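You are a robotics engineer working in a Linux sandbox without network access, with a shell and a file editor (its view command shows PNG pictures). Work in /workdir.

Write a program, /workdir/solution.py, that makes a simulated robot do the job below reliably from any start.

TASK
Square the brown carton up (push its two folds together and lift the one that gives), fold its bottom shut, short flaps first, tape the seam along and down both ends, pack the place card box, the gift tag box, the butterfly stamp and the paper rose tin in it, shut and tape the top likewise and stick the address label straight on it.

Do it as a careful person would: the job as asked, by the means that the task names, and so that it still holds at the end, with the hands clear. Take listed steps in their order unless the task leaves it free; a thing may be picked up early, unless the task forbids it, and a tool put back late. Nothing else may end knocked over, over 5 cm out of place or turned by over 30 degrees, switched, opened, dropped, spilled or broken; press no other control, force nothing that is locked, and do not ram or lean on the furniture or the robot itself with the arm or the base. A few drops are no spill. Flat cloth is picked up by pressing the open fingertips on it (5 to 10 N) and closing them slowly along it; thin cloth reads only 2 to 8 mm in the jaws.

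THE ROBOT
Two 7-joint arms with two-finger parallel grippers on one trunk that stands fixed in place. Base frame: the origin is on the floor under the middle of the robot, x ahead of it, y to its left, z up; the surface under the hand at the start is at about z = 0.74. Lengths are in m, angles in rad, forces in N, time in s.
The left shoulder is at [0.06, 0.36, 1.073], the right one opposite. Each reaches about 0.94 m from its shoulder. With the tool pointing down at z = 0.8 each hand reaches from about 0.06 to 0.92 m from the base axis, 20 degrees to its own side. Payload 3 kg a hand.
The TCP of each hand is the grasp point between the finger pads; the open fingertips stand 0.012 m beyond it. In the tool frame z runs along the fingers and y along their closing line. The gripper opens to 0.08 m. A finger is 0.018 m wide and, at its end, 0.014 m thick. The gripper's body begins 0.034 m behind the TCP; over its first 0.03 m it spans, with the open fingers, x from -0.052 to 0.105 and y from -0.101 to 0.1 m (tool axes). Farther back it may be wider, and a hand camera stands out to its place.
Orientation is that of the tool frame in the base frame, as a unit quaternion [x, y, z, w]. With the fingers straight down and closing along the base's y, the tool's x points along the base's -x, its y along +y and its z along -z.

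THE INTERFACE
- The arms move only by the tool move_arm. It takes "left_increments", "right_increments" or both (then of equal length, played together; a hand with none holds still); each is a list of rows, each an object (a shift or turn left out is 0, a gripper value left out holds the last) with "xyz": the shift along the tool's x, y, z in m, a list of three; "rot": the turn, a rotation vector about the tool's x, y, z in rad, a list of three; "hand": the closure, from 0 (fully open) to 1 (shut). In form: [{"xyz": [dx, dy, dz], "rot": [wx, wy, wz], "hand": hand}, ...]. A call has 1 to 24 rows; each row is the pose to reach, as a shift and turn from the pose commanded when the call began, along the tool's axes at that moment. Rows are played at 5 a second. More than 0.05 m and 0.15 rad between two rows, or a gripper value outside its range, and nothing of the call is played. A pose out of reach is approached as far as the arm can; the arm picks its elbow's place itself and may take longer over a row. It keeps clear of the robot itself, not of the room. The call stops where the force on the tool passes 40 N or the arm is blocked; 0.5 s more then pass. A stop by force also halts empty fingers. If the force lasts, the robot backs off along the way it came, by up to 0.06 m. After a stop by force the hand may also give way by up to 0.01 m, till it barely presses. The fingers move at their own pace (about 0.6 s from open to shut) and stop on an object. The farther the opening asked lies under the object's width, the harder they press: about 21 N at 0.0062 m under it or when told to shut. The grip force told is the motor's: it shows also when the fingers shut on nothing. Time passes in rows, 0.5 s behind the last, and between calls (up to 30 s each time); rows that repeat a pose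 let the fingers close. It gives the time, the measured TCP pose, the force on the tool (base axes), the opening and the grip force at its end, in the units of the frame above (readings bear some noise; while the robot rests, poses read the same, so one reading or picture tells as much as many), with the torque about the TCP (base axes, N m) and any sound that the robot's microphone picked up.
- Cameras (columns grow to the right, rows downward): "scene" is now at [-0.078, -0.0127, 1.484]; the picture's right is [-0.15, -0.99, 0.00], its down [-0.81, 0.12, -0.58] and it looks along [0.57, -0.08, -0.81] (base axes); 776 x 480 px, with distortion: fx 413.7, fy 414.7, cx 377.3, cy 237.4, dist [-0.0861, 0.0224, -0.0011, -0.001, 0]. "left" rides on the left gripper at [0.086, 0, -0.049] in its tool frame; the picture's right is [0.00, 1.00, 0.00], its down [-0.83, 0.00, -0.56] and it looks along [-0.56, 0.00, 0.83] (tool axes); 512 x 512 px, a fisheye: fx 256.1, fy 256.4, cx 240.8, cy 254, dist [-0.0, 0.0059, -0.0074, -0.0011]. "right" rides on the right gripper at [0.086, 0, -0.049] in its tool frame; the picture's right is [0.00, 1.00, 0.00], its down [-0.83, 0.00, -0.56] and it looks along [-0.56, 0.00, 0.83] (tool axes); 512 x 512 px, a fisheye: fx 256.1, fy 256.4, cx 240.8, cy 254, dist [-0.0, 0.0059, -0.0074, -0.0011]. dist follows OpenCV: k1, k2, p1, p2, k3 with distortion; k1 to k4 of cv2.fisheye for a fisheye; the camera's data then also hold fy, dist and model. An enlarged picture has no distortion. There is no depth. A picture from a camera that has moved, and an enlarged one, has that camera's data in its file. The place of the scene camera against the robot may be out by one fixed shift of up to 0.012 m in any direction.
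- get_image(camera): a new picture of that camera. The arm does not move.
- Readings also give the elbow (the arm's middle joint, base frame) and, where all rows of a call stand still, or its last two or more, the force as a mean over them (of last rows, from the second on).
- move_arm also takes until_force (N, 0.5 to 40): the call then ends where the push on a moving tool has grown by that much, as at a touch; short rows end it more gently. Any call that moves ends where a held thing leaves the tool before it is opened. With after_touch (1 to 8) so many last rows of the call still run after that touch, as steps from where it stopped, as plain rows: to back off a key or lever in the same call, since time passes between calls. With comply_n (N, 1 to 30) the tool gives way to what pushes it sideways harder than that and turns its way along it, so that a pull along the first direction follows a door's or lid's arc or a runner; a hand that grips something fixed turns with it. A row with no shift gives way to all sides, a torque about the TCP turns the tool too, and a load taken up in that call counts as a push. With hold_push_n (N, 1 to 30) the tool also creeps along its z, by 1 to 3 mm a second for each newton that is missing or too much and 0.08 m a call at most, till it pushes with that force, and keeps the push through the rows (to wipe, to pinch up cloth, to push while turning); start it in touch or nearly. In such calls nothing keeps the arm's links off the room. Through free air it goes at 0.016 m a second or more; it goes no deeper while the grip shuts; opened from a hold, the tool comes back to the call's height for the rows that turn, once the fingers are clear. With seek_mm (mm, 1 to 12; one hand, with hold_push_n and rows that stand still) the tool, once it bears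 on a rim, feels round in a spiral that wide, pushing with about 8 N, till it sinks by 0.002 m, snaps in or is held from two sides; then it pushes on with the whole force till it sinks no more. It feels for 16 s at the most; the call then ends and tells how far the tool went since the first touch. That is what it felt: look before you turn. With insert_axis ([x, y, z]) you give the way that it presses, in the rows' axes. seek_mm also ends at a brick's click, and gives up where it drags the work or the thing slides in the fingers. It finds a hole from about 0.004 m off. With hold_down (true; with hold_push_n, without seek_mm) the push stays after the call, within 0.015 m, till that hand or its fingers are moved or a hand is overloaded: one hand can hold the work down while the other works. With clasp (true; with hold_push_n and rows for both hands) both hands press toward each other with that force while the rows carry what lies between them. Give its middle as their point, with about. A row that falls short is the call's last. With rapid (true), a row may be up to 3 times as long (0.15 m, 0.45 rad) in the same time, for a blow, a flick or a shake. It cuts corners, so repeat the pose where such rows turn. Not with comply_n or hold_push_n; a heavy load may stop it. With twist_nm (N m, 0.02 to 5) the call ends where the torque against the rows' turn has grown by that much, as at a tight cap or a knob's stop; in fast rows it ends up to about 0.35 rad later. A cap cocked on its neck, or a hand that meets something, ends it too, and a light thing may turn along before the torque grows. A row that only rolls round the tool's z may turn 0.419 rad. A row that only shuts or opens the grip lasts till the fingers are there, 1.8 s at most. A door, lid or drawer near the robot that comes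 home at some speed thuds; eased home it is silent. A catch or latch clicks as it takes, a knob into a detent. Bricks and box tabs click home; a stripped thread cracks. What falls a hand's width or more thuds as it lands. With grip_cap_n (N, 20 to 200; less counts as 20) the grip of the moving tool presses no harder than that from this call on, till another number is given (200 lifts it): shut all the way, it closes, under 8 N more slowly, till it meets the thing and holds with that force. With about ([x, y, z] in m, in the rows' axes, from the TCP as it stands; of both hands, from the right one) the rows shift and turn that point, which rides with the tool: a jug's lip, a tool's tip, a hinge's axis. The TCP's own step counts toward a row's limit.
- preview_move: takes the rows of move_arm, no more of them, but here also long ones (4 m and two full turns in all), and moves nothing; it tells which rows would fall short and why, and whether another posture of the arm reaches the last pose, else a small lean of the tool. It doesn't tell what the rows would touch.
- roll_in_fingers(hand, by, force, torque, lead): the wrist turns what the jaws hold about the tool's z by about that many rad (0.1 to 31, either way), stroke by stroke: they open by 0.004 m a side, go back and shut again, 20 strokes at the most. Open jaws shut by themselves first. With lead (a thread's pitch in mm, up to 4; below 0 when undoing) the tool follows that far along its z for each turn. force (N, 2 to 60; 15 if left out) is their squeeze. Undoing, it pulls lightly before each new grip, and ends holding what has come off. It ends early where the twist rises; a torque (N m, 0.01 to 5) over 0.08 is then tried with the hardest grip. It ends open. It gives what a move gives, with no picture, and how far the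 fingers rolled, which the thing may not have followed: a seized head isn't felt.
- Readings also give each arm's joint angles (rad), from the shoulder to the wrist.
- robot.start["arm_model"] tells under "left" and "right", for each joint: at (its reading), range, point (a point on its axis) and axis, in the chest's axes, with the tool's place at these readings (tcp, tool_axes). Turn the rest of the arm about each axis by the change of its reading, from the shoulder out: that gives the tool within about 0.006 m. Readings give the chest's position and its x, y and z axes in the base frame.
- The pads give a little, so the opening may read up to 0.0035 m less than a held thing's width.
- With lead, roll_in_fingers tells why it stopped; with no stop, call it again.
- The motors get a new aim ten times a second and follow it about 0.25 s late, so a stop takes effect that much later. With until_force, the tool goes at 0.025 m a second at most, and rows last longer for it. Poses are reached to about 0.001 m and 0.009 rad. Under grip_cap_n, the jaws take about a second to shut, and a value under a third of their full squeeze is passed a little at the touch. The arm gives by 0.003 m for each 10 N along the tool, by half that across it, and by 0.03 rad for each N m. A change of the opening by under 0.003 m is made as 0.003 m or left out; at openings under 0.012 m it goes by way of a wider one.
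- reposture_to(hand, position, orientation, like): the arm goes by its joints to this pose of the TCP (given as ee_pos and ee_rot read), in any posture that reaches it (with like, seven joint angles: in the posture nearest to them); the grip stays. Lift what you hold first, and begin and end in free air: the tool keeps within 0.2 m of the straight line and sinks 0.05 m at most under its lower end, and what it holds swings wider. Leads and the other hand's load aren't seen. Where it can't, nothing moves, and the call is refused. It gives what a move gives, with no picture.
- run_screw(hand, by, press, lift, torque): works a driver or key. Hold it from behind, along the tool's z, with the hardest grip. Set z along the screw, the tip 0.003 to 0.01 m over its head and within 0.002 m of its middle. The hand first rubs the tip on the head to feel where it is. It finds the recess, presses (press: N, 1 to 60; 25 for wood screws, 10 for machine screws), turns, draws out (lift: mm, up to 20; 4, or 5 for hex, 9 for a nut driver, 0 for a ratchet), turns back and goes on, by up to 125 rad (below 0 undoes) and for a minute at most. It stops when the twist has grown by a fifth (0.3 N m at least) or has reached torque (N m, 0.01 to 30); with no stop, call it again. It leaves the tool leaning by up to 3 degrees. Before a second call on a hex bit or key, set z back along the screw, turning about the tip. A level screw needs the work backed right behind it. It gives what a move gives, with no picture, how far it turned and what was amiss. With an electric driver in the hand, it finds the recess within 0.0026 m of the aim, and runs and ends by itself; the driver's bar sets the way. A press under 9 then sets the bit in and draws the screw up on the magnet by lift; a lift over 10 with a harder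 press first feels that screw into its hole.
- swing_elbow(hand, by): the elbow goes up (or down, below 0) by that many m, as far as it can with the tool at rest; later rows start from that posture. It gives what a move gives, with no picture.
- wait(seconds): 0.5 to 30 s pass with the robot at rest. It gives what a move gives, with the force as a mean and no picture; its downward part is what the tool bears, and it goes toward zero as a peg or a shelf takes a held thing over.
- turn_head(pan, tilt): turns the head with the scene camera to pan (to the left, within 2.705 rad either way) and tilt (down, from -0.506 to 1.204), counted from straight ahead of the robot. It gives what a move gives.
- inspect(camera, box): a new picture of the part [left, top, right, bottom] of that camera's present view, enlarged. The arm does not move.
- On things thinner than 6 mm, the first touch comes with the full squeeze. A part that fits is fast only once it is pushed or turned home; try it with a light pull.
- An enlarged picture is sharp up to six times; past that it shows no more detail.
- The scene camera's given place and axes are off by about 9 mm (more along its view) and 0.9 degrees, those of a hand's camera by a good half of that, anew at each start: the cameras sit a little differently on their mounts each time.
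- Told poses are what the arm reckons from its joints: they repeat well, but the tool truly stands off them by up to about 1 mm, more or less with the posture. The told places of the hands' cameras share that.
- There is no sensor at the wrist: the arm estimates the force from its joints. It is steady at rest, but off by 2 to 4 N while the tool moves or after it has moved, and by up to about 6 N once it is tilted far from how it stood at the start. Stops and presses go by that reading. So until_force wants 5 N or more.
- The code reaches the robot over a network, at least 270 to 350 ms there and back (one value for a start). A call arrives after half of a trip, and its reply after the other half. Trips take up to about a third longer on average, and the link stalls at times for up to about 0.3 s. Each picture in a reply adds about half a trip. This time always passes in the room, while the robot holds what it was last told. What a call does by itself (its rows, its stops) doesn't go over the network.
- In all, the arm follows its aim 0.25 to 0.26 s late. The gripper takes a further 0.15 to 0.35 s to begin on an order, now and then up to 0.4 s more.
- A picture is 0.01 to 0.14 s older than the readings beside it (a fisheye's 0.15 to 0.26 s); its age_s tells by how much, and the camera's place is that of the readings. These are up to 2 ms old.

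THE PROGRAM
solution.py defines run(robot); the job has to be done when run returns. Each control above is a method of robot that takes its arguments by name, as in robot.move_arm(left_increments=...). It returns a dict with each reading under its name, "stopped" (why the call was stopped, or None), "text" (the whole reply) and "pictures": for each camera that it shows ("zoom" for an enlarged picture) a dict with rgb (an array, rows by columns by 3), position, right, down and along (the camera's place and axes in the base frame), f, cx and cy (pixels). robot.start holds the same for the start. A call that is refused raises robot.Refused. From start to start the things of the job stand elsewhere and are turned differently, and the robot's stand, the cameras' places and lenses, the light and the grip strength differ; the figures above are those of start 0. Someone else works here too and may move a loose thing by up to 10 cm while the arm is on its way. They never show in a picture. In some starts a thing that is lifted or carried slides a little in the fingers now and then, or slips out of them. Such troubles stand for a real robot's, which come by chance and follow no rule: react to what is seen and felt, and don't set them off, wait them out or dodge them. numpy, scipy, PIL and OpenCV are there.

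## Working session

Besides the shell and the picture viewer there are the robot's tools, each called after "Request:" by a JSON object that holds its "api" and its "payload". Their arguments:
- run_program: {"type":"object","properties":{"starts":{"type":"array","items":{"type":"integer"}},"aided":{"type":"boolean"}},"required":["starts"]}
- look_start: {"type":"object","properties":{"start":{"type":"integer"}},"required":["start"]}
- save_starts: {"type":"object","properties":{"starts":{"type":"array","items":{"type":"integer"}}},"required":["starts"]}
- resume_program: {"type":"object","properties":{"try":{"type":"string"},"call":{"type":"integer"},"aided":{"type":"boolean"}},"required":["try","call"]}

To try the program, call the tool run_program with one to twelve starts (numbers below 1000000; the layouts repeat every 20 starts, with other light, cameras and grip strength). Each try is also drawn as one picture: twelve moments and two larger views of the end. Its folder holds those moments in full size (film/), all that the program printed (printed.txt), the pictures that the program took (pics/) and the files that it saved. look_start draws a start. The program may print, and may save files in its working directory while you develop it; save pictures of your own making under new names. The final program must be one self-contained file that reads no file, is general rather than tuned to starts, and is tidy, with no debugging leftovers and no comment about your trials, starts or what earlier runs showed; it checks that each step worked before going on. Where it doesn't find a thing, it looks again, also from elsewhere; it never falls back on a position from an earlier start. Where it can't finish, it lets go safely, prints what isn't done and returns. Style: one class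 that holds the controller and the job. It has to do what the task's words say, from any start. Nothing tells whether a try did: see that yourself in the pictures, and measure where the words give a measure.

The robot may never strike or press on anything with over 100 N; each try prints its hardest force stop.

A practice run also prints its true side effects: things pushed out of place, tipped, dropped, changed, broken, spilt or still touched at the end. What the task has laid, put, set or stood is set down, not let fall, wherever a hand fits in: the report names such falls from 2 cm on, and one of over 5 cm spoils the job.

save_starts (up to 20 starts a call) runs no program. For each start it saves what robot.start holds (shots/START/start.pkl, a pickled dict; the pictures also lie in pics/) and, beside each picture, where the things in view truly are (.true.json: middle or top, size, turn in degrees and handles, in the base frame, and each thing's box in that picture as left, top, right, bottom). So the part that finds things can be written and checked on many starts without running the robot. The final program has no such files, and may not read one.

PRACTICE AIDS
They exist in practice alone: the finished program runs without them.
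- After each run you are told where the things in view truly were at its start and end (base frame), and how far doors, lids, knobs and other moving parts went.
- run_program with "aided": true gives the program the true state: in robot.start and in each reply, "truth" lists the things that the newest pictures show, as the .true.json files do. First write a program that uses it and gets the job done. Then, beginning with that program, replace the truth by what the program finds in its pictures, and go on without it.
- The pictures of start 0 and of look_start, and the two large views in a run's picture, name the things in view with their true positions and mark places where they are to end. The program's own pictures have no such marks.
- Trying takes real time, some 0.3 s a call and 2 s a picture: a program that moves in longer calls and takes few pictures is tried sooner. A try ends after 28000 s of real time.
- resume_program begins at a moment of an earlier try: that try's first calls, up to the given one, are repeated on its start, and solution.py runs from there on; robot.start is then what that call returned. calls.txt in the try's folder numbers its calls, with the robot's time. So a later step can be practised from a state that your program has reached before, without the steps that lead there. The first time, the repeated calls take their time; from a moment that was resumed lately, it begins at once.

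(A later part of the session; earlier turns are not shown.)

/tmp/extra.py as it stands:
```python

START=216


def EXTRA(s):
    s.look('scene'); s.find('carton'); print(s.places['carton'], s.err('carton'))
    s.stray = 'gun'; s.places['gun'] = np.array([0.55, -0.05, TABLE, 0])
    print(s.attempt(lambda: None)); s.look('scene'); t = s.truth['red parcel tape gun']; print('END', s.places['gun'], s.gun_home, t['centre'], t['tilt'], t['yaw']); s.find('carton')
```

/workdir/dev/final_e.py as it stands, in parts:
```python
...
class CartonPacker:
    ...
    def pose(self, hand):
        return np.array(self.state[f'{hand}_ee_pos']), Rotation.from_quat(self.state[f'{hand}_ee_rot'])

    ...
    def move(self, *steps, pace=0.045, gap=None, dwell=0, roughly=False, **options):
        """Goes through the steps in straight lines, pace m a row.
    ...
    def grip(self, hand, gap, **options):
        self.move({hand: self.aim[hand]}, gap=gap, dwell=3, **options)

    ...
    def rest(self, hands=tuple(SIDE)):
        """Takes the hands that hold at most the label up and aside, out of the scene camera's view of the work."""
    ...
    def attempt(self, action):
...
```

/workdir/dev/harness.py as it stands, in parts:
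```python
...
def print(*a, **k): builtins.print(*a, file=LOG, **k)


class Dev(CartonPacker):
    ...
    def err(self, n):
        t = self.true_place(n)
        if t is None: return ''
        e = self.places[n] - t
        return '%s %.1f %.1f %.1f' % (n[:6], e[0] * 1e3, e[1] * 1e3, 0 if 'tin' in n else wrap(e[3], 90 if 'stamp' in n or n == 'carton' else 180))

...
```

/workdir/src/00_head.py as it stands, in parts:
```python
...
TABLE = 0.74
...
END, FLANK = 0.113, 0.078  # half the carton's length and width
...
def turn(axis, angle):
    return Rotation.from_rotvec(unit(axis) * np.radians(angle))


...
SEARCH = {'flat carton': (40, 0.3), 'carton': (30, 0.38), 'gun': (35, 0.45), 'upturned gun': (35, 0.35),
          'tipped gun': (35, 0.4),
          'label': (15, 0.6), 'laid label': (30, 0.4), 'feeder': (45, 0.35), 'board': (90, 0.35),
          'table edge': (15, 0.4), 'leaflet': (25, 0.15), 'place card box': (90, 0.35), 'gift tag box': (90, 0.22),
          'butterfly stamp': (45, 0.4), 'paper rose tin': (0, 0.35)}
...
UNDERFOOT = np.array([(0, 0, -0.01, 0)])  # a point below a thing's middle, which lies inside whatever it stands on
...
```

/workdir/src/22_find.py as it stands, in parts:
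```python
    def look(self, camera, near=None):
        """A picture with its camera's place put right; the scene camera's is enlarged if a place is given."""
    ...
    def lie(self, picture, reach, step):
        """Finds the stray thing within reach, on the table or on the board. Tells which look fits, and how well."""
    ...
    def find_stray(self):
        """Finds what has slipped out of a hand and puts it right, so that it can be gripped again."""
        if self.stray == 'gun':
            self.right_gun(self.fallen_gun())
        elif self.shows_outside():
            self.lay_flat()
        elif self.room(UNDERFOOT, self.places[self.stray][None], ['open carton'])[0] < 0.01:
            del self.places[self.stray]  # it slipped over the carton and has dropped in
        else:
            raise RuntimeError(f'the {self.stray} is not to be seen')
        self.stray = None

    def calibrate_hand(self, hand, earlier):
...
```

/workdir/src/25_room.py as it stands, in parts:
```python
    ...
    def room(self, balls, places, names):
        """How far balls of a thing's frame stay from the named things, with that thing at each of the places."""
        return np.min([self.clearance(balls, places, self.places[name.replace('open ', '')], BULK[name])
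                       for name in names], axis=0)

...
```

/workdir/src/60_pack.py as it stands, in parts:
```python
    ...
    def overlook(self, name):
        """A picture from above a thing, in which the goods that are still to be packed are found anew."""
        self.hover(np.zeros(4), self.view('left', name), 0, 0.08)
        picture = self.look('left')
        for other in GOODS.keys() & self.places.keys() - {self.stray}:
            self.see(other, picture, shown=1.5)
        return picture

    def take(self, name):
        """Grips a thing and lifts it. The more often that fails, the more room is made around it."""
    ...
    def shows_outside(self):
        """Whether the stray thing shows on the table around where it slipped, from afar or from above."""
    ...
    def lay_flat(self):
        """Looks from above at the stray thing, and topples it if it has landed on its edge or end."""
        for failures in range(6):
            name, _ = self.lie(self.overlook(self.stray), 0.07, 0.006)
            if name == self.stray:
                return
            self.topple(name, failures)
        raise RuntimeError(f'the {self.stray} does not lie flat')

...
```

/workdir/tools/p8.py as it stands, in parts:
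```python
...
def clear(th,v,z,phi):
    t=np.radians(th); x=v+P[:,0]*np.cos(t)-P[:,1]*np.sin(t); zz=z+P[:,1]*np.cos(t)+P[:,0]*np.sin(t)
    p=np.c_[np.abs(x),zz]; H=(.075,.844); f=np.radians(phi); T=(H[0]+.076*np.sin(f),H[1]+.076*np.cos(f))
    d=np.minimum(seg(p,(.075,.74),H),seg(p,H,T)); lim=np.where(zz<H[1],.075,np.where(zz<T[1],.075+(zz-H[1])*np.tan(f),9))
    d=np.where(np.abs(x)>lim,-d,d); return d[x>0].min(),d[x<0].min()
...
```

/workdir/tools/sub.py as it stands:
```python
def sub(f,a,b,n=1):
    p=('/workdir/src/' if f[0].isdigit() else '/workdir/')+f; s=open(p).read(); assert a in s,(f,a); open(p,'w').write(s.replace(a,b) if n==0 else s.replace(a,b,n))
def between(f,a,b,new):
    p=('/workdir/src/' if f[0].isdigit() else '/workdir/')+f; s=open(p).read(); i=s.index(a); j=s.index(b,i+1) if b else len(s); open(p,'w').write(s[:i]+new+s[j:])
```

Request:
{"api": "resume_program", "payload": {"try": "145_start358", "call": 296, "aided": true}}

```text
start 358: the program ran to its end; ended at 728 s after 37 calls; force stops 0; side effects: none; picture: runs/150_start358/film.png
truly, at the start (base frame, m): brown carton middle [0.452, 0.01, 0.742], turned -79.0 degrees; place card box middle [0.463, 0.24, 0.762], turned 148.0 degrees; brown carton inside top [0.408, 0.001, 0.818], turned -79.0 degrees; gift tag box middle [0.381, 0.287, 0.76], turned 148.0 degrees; butterfly stamp middle [0.533, 0.352, 0.759], turned 153.0 degrees; paper rose tin middle [0.453, 0.402, 0.762], turned 148.0 degrees; address label middle [0.501, -0.527, 0.815], turned -70.0 degrees; brown carton back wall middle [0.48, -0.137, 0.751], turned to 178.0 degrees (shut 90.0, open 0.0); brown carton back top flap middle [0.567, -0.12, 0.751], turned to 0.0 degrees (shut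 90.0, open 0.0); brown carton left wall middle [0.445, 0.044, 0.748], turned to 2.0 degrees (shut 90.0, open 0.0); brown carton back bottom flap middle [0.393, -0.154, 0.751], turned to 0.0 degrees (shut 90.0, open 0.0); brown carton front top flap middle [0.539, 0.027, 0.742], turned to 0.0 degrees (shut 90.0, open 0.0); brown carton left top flap middle [0.528, 0.06, 0.748], turned to 0.0 degrees (shut 90.0, open 0.0); brown carton front bottom flap middle [0.364, -0.007, 0.742], turned to 0.0 degrees (shut 90.0, open 0.0); brown carton left bottom flap middle [0.362, 0.028, 0.748], turned to 0.0 degrees (shut 90.0, open 0.0); red parcel tape gun middle [0.487, -0.323, 0.769], turned 6.0 degrees
truly, at the end (base frame, m): brown carton middle [0.346, 0.026, 0.792], turned 75.0 degrees; place card box middle [0.411, 0.009, 0.76], turned 75.0 degrees; brown carton inside top [0.42, 0.006, 0.748], turned 75.0 degrees; gift tag box middle [0.381, 0.287, 0.76], turned 148.0 degrees; butterfly stamp middle [0.533, 0.352, 0.759], turned 153.0 degrees; paper rose tin middle [0.453, 0.402, 0.762], turned 148.0 degrees; address label middle [0.501, -0.527, 0.815], turned -70.0 degrees; brown carton front top flap middle [0.321, 0.033, 0.871], turned to -43.3 degrees (shut 90.0, open 0.0); brown carton left top flap middle [0.392, -0.098, 0.877], turned to 1.4 degrees (shut 90.0, open 0.0); brown carton right top flap middle [0.45, 0.116, 0.877], turned to 1.4 degrees (shut 90.0, open 0.0); brown carton back top flap middle [0.521, -0.015, 0.871], turned to -43.1 degrees (shut 90.0, open 0.0); brown carton back wall middle [0.496, -0.008, 0.792], turned to 92.4 degrees (shut 90.0, open 0.0); brown carton left wall middle [0.392, -0.099, 0.792], turned to 87.6 degrees (shut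 90.0, open 0.0); brown carton right wall middle [0.45, 0.117, 0.792], turned to 87.6 degrees (shut 90.0, open 0.0); brown carton front bottom flap middle [0.383, 0.016, 0.742], turned to 90.2 degrees (shut 90.0, open 0.0); brown carton left bottom flap middle [0.4, -0.062, 0.746], turned to 89.9 degrees (shut 90.0, open 0.0)
truly, parts that move: brown carton back wall turns from 90 (shut) to 0 (open) degrees: 178 at the start, 45.8 to 178 on the way, 92.4 at the end; brown carton back top flap turns from 90 (shut) to 0 (open) degrees: 0 at the start, -86.5 to 0.8 on the way, -43.1 at the end; brown carton left wall turns from 90 (shut) to 0 (open) degrees: 2 at the start, 2 to 134.2 on the way, 87.6 at the end; brown carton back bottom flap turns from 90 (shut) to 0 (open) degrees: 0 at the start, 0 to 90.3 on the way, 90.1 at the end; brown carton front top flap turns from 90 (shut) to 0 (open) degrees: 0 at the start, -86.9 to 1.7 on the way, -43.3 at the end; brown carton left top flap turns from 90 (shut) to 0 (open) degrees: 0 at the start, 0 to 4.1 on the way, 1.4 at the end; brown carton front bottom flap turns from 90 (shut) to 0 (open) degrees: 0 at the start, 0 to 90.3 on the way, 90.2 at the end; brown carton left bottom flap turns from 90 (shut) to 0 (open) degrees: 0 at the start, 0 to 167.4 on the way, 89.9 at the end
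```

```bash
cd /workdir; grep -v "STRAIN\|INHAND" runs/150_start358/log.txt | cut -c1-140 | head -12; python3 - <<'E'
exec(open('/workdir/tools/sub.py').read())
between('22_find.py',"        elif self.shows_outside():","        self.stray = None\n",'''        elif self.shows_outside() or self.room(UNDERFOOT, self.places[self.stray][None], ['open carton'])[0] > 0.01:
            self.lay_flat()
        else:
            del self.places[self.stray]  # it slipped over the carton and has dropped in
''')
sub('60_pack.py',"""            name, _ = self.lie(self.overlook(self.stray), 0.07, 0.006)
            if name == self.stray:
""","""            name, score = self.lie(self.overlook(self.stray), 0.1, 0.006)
            if score < SEARCH[name][1]:
                raise RuntimeError(f'the {self.stray} is not to be seen')
            if name == self.stray:
""")
E
cat > dev/x52.py <<'E'

def EXTRA(s):
    s.places['carton'] = s.places.pop('flat carton'); s.shapes = []
    rng = np.random.default_rng(int(abs(s.places['gun'][0]) * 1e6))
    topple = s.topple; lie = s.lie
    def t2(name, failures): print('  TOPPLE', name, failures, s.places[name], '#%d' % Dev.calls); topple(name, failures)
    def l2(*a):
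        s.scores = []; r = lie(*a); print('  LIE', r[0], np.round(s.scores, 2)); return r
    s.topple, s.lie = t2, l2
    for n in ['gift tag box'] * 3 + ['place card box', 'paper rose tin']:
        def drop():
            s.take(n); p, R = s.aim['left']
            q = R * turn(X, rng.uniform(-25, 25)) * turn(Y, rng.uniform(-25, 25)); h = rng.uniform(0.05, 0.22)
            s.move({'left': (p + h * Z, q)}, roughly=True); s.held.clear(); s.grip('left', 0.08)
            s.stray, s.places[n] = n, np.append(s.pose('left')[0][:2], (TABLE, 0)); s.rest()
        if not s.attempt(drop): return
        s.look('scene'); t = s.truth[n]
        print('DROP', n, t['centre'], 'tilt', t['tilt'], 'yaw', t['yaw'], t['foot_top_z'])
        ok = s.attempt(lambda: None)
        s.rest(); s.look('scene'); t = s.truth[n]; print('  END', ok, t['centre'], 'tilt', t['tilt'], s.err(n), 'z %.3f' % s.places[n][2])
        if not ok: return
E
awk 'length>120' src/*.py; python3 tools/build.py 0 1 -x dev/x52.py
```

```text
  LIE upended place card box [0.6  0.36 0.79]
  LIE upended place card box [0.45 0.53 0.85]
  TOPPLE upended place card box 0 [  0.44    0.219   0.746 -62.64 ] #300
  TO [  0.489   0.25    0.746 -62.64 ]
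  LIE place card box [0.91 0.44 0.56]
True
{'name': 'place card box', 'centre': [0.411, 0.009, 0.76], 'size': [0.055, 0.1, 0.032], 'yaw': 75.0, 'tilt': 180, 'foot_top_z': [0.744, 0.77
PEAK MB 126 cpu 4
```

Request:
{"api": "run_program", "payload": {"starts": [236,310,279], "aided": true}}

```text
start 236: the program ran to its end; ended at 273 s after 152 calls; force stops 0; side effects: oc cards was dropped, not set down; oc tags was dropped, not set down; oc tin was dropped, not set down; place card box was let fall 16 cm into its place; gift tag box was let fall 23 cm into its place; paper rose tin was let fall 12 cm into its place; picture: runs/151_start236/film.png
truly, at the start (base frame, m): brown carton middle [0.51, 0.17, 0.742], turned -90.0 degrees; place card box middle [0.686, 0.567, 0.762], turned -45.0 degrees; brown carton inside top [0.465, 0.17, 0.818], turned -90.0 degrees; gift tag box middle [0.755, 0.503, 0.76], turned -45.0 degrees; butterfly stamp middle [0.593, 0.473, 0.759], turned -40.0 degrees; paper rose tin middle [0.66, 0.407, 0.762], turned -45.0 degrees; address label middle [0.544, -0.335, 0.815], turned -90.0 degrees; brown carton back wall middle [0.51, 0.02, 0.751], turned to 178.0 degrees (shut 90.0, open 0.0); brown carton back bottom flap middle [0.421, 0.02, 0.751], turned to 0.0 degrees (shut 90.0, open 0.0); brown carton right bottom flap middle [0.425, -0.015, 0.744], turned to -0.0 degrees (shut 90.0, open 0.0); brown carton back top flap middle [0.599, 0.02, 0.751], turned to 0.0 degrees (shut 90.0, open 0.0); brown carton front bottom flap middle [0.421, 0.17, 0.742], turned to 0.0 degrees (shut 90.0, open 0.0); brown carton left wall middle [0.51, 0.205, 0.748], turned to 2.0 degrees (shut 90.0, open 0.0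); brown carton left bottom flap middle [0.425, 0.205, 0.748], turned to 0.0 degrees (shut 90.0, open 0.0); brown carton front top flap middle [0.599, 0.17, 0.742], turned to 0.0 degrees (shut 90.0, open 0.0); brown carton left top flap middle [0.595, 0.205, 0.748], turned to 0.0 degrees (shut 90.0, open 0.0)
truly, at the end (base frame, m): brown carton middle [0.51, 0.17, 0.742], turned -90.0 degrees; place card box middle [0.68, 0.564, 0.762], turned -45.0 degrees; brown carton inside top [0.465, 0.17, 0.818], turned -90.0 degrees; gift tag box middle [0.771, 0.477, 0.76], turned 83.0 degrees; butterfly stamp middle [0.593, 0.473, 0.759], turned -40.0 degrees; paper rose tin middle [0.648, 0.405, 0.762], turned -38.0 degrees; address label middle [0.544, -0.335, 0.815], turned -90.0 degrees; label feeder middle [0.57, -0.335, 0.777], turned -90.0 degrees; order board middle [0.676, 0.49, 0.743], turned -45.0 degrees; red parcel tape gun middle [0.53, -0.19, 0.769], turned 0.0 degrees; brown carton left top flap middle [0.595, 0.205, 0.748], turned to 0.0 degrees (shut 90.0, open 0.0); brown carton left wall middle [0.51, 0.205, 0.748], turned to 2.0 degrees (shut 90.0, open 0.0); brown carton front top flap middle [0.599, 0.17, 0.742], turned to 0.0 degrees (shut 90.0, open 0.0); brown carton left bottom flap middle [0.425, 0.205, 0.748], turned to 0.0 degrees (shut 90.0, open 0.0); brown carton front bottom flap middle [0.421, 0.17, 0.742], turned to 0.0 degrees (shut 90.0, open 0.0); tea towel middle [0.795, -0.636, 0.756], its own corners [[0.77, -0.563, 0.741], [0.667, -0.659, 0.741], [0.912, -0.689, 0.744], [0.843, -0.521, 0.742]], 28% lying open
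truly, parts that move: brown carton back wall turns from 90 (shut) to 0 (open) degrees: 178 at the start, 178 to 178 on the way, 178 at the end; brown carton back bottom flap turns from 90 (shut) to 0 (open) degrees: 0 at the start, 0 to 0 on the way, 0 at the end; brown carton right bottom flap turns from 90 (shut) to 0 (open) degrees: -0 at the start, -0 to -0 on the way, -0 at the end; brown carton back top flap turns from 90 (shut) to 0 (open) degrees: 0 at the start, 0 to 0 on the way, 0 at the end; brown carton front bottom flap turns from 90 (shut) to 0 (open) degrees: 0 at the start, 0 to 0 on the way, 0 at the end; brown carton left wall turns from 90 (shut) to 0 (open) degrees: 2 at the start, 2 to 2 on the way, 2 at the end; brown carton left bottom flap turns from 90 (shut) to 0 (open) degrees: 0 at the start, 0 to 0 on the way, 0 at the end; brown carton front top flap turns from 90 (shut) to 0 (open) degrees: 0 at the start, 0 to 0 on the way, 0 at the end

start 310: the program ran to its end; ended at 203 s after 117 calls; force stops 0; side effects: oc cards was dropped, not set down; oc tags was dropped, not set down; oc tin was dropped, not set down; place card box was let fall 24 cm into its place; gift tag box was let fall 21 cm into its place; paper rose tin was let fall 7 cm into its place; picture: runs/151_start310/film.png
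truly, at the start (base frame, m): brown carton middle [0.439, 0.207, 0.742], turned -79.0 degrees; place card box middle [0.638, 0.53, 0.762], turned -140.0 degrees; brown carton inside top [0.395, 0.198, 0.818], turned -79.0 degrees; gift tag box middle [0.568, 0.467, 0.76], turned -140.0 degrees; butterfly stamp middle [0.553, 0.631, 0.759], turned -135.0 degrees; paper rose tin middle [0.481, 0.571, 0.762], turned -140.0 degrees; address label middle [0.406, -0.306, 0.815], turned -82.0 degrees; brown carton back wall middle [0.468, 0.06, 0.751], turned to 178.0 degrees (shut 90.0, open 0.0); brown carton back top flap middle [0.555, 0.078, 0.751], turned to -0.0 degrees (shut 90.0, open 0.0); brown carton back bottom flap middle [0.381, 0.043, 0.751], turned to 0.0 degrees (shut 90.0, open 0.0); red parcel tape gun middle [0.414, -0.124, 0.769], turned -12.0 degrees; carton leaflet middle [0.705, 0.156, 0.873], turned -89.0 degrees; order board middle [0.562, 0.547, 0.743], turned -140.0 degrees; brown carton front top flap middle [0.526, 0.225, 0.742], turned to 0.0 degrees (shut 90.0, open 0.0); brown carton left wall middle [0.432, 0.242, 0.748], turned to 2.0 degrees (shut 90.0, open 0.0); brown carton front bottom flap middle [0.352, 0.19, 0.742], turned to 0.0 degrees (shut 90.0, open 0.0)
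truly, at the end (base frame, m): brown carton middle [0.439, 0.207, 0.742], turned -79.0 degrees; place card box middle [0.638, 0.53, 0.762], turned -141.0 degrees; brown carton inside top [0.395, 0.198, 0.818], turned -79.0 degrees; gift tag box middle [0.564, 0.469, 0.76], turned -129.0 degrees; butterfly stamp middle [0.553, 0.631, 0.759], turned -135.0 degrees; paper rose tin middle [0.482, 0.572, 0.762], turned -140.0 degrees; address label middle [0.406, -0.306, 0.815], turned -82.0 degrees; label feeder middle [0.432, -0.302, 0.777], turned -82.0 degrees; carton leaflet middle [0.705, 0.156, 0.873], turned -89.0 degrees; order board middle [0.562, 0.547, 0.743], turned -140.0 degrees; brown carton left top flap middle [0.515, 0.258, 0.748], turned to 0.0 degrees (shut 90.0, open 0.0); tea towel middle [0.695, -0.585, 0.756], its own corners [[0.67, -0.513, 0.741], [0.567, -0.609, 0.741], [0.812, -0.639, 0.744], [0.743, -0.47, 0.742]], 28% lying open; brown carton front top flap middle [0.526, 0.225, 0.742], turned to 0.0 degrees (shut 90.0, open 0.0); brown carton left wall middle [0.432, 0.242, 0.748], turned to 2.0 degrees (shut 90.0, open 0.0); red parcel tape gun middle [0.414, -0.124, 0.769], turned -12.0 degrees
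truly, parts that move: brown carton back wall turns from 90 (shut) to 0 (open) degrees: 178 at the start, 178 to 178 on the way, 178 at the end; brown carton back top flap turns from 90 (shut) to 0 (open) degrees: -0 at the start, -0 to -0 on the way, -0 at the end; brown carton back bottom flap turns from 90 (shut) to 0 (open) degrees: 0 at the start, 0 to 0 on the way, 0 at the end; brown carton front top flap turns from 90 (shut) to 0 (open) degrees: 0 at the start, 0 to 0 on the way, 0 at the end; brown carton left wall turns from 90 (shut) to 0 (open) degrees: 2 at the start, 2 to 2 on the way, 2 at the end; brown carton front bottom flap turns from 90 (shut) to 0 (open) degrees: 0 at the start, 0 to 0 on the way, 0 at the end; brown carton left top flap turns from 90 (shut) to 0 (open) degrees: 0 at the start, 0 to 0 on the way, 0 at the end; brown carton right bottom flap turns from 90 (shut) to 0 (open) degrees: -0 at the start, -0 to -0 on the way, -0 at the end

start 279: the program ran to its end; ended at 182 s after 114 calls; force stops 0; side effects: oc tin was dropped, not set down; oc tags was dropped, not set down; oc cards was dropped, not set down; place card box was let fall 11 cm into its place; gift tag box was let fall 24 cm into its place; paper rose tin was let fall 17 cm into its place; picture: runs/151_start279/film.png
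truly, at the start (base frame, m): brown carton middle [0.356, 0.149, 0.742], turned -85.0 degrees; place card box middle [0.442, 0.388, 0.762], turned 100.0 degrees; brown carton inside top [0.312, 0.146, 0.818], turned -85.0 degrees; gift tag box middle [0.423, 0.48, 0.76], turned 100.0 degrees; butterfly stamp middle [0.572, 0.41, 0.759], turned 105.0 degrees; paper rose tin middle [0.556, 0.502, 0.762], turned 100.0 degrees; address label middle [0.468, -0.418, 0.815], turned -94.0 degrees; brown carton back top flap middle [0.457, 0.008, 0.751], turned to 0.0 degrees (shut 90.0, open 0.0); brown carton back wall middle [0.369, 0.0, 0.751], turned to 178.0 degrees (shut 90.0, open 0.0); brown carton front top flap middle [0.445, 0.157, 0.742], turned to 0.0 degrees (shut 90.0, open 0.0); carton leaflet middle [0.722, 0.074, 0.873], turned -83.0 degrees; brown carton left top flap middle [0.438, 0.192, 0.748], turned to 0.0 degrees (shut 90.0, open 0.0); order board middle [0.495, 0.444, 0.743], turned 100.0 degrees; brown carton left wall middle [0.353, 0.184, 0.748], turned to 2.0 degrees (shut 90.0, open 0.0); brown carton back bottom flap middle [0.28, -0.008, 0.751], turned to 0.0 degrees (shut 90.0, open 0.0); brown carton front bottom flap middle [0.268, 0.142, 0.742], turned to 0.0 degrees (shut 90.0, open 0.0)
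truly, at the end (base frame, m): brown carton middle [0.356, 0.149, 0.742], turned -85.0 degrees; place card box middle [0.427, 0.395, 0.762], turned 98.0 degrees; brown carton inside top [0.312, 0.146, 0.818], turned -85.0 degrees; gift tag box middle [0.43, 0.482, 0.76], turned 86.0 degrees; butterfly stamp middle [0.572, 0.41, 0.759], turned 105.0 degrees; paper rose tin middle [0.55, 0.509, 0.762], turned 99.0 degrees; address label middle [0.468, -0.418, 0.815], turned -94.0 degrees; label feeder middle [0.494, -0.42, 0.777], turned -94.0 degrees; order board middle [0.495, 0.444, 0.743], turned 100.0 degrees; red parcel tape gun middle [0.402, -0.231, 0.769], turned 0.0 degrees; brown carton left top flap middle [0.438, 0.192, 0.748], turned to 0.0 degrees (shut 90.0, open 0.0); carton leaflet middle [0.722, 0.074, 0.873], turned -83.0 degrees; tea towel middle [0.695, -0.686, 0.756], its own corners [[0.67, -0.613, 0.741], [0.567, -0.709, 0.741], [0.812, -0.739, 0.744], [0.743, -0.571, 0.742]], 28% lying open; brown carton front top flap middle [0.445, 0.157, 0.742], turned to 0.0 degrees (shut 90.0, open 0.0)
truly, parts that move: brown carton back top flap turns from 90 (shut) to 0 (open) degrees: 0 at the start, 0 to 0 on the way, 0 at the end; brown carton back wall turns from 90 (shut) to 0 (open) degrees: 178 at the start, 178 to 178 on the way, 178 at the end; brown carton front top flap turns from 90 (shut) to 0 (open) degrees: 0 at the start, 0 to 0 on the way, 0 at the end; brown carton left top flap turns from 90 (shut) to 0 (open) degrees: 0 at the start, 0 to 0 on the way, 0 at the end; brown carton left wall turns from 90 (shut) to 0 (open) degrees: 2 at the start, 2 to 2 on the way, 2 at the end; brown carton back bottom flap turns from 90 (shut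) to 0 (open) degrees: 0 at the start, 0 to 0 on the way, 0 at the end; brown carton front bottom flap turns from 90 (shut) to 0 (open) degrees: 0 at the start, 0 to 0 on the way, 0 at the end; brown carton right wall turns from 90 (shut) to 0 (open) degrees: 2 at the start, 2 to 2 on the way, 2 at the end
```

```bash
cd /workdir; for d in runs/151_*; do echo "#### $d"; grep -v "STRAIN\|INHAND\|PEAK\|^TROUBLE left\|^TROUBLE right\|repose\| see \|DROP" $d/log.txt | cut -c1-110 | awk '/LIE/{printf "%s;", $(NF-2)" "$(NF-1)" "$NF; next}{print}' | head -14; done; python3 tools/build.py final; cp solution.py dev/final_f.py; rm -rf dev/src_ctx24; cp -r src dev/src_ctx24; python3 -m pyflakes solution.py 2>&1 | head; wc -l solution.py
```

```text
#### runs/151_start236
== 1 find the things: call 20 t 35   wall -0.78
[0.47 0.39 0.42];[0.45 0.25 0.33];  END True [0.75, 0.499, 0.76] tilt 0 gift t -1.1 -3.0 0.5 z 0.746
[0.47 0.4 0.44];0.29 0.3 ];  END True [0.758, 0.501, 0.76] tilt 0 gift t -1.5 -4.0 0.3 z 0.746
[0.3 0.62 0.47];[0.37 0.82 0.43];  TOPPLE tipped gift tag box 0 [ 0.774  0.491  0.746 37.22 ] #76
0.38 0.4 ];  END True [0.771, 0.477, 0.76] tilt 180 gift t -2.4 -2.3 1.5 z 0.746
[0.84 0.44 0.47];[0.9 0.45 0.52];  END True [0.68, 0.564, 0.762] tilt 0 place  -2.0 -2.6 0.7 z 0.746
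  #124 STOP stopped in row 5 (left hand): the held thing left the tool; the commanded pose is now the measured
TROUBLE at call 124 t 230 ['drop:2059', 'take:1645', 'shift:399', 'move:370', 'check_loads:391']
Trouble: the paper rose tin slipped out of the left hand.
tin [0.76 0.57];tin [0.99 0.36];tin [0.74 0.51];tin [0.99 0.37];  END True [0.648, 0.405, 0.762] tilt 0 paper  -0.8 -2.7 0.0 z 0.746
#### runs/151_start279
== 1 find the things: call 19 t 32   wall -0.82
[0.44 0.33 0.34];[0.43 0.3 0.25];  END True [0.424, 0.476, 0.76] tilt 0 gift t -0.6 0.0 0.2 z 0.746
[0.43 0.34 0.32];[0.41 0.3 0.19];  END True [0.425, 0.48, 0.76] tilt 0 gift t -0.4 -0.3 -0.6 z 0.746
[0.41 0.32 0.31];[0.41 0.29 0.15];  END True [0.43, 0.482, 0.76] tilt 0 gift t 0.2 -0.1 -0.4 z 0.746
[0.88 0.48 0.48];[0.91 0.47 0.31];  END True [0.427, 0.395, 0.762] tilt 0 place  -0.7 -0.1 -0.5 z 0.746
tin [0.71 0.56];tin [0.98 0.38];  END True [0.55, 0.509, 0.762] tilt 0 paper  0.7 0.1 0.0 z 0.746
#### runs/151_start310
== 1 find the things: call 20 t 35   wall -0.71
[0.48 0.62 0.42];[0.44 0.31 0.39];  END True [0.568, 0.457, 0.76] tilt 0 gift t 1.4 -0.7 0.3 z 0.746
[0.49 0.56 0.46];[0.49 0.39 0.42];  END True [0.565, 0.468, 0.76] tilt 0 gift t 0.6 0.7 -1.4 z 0.746
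[0.51 0.55 0.47];[0.5 0.42 0.45];  END True [0.564, 0.469, 0.76] tilt 0 gift t 0.9 0.3 -1.0 z 0.746
[0.71 0.71 0.43];0.35 0.5 ];  END True [0.638, 0.53, 0.762] tilt 0 place  -0.4 0.2 -0.2 z 0.746
[0.59 0.6 ];tin [0.92 0.39];  END True [0.482, 0.572, 0.762] tilt 0 paper  -0.8 -0.9 0.0 z 0.746
python3.13: No module named pyflakes
1889 solution.py
```

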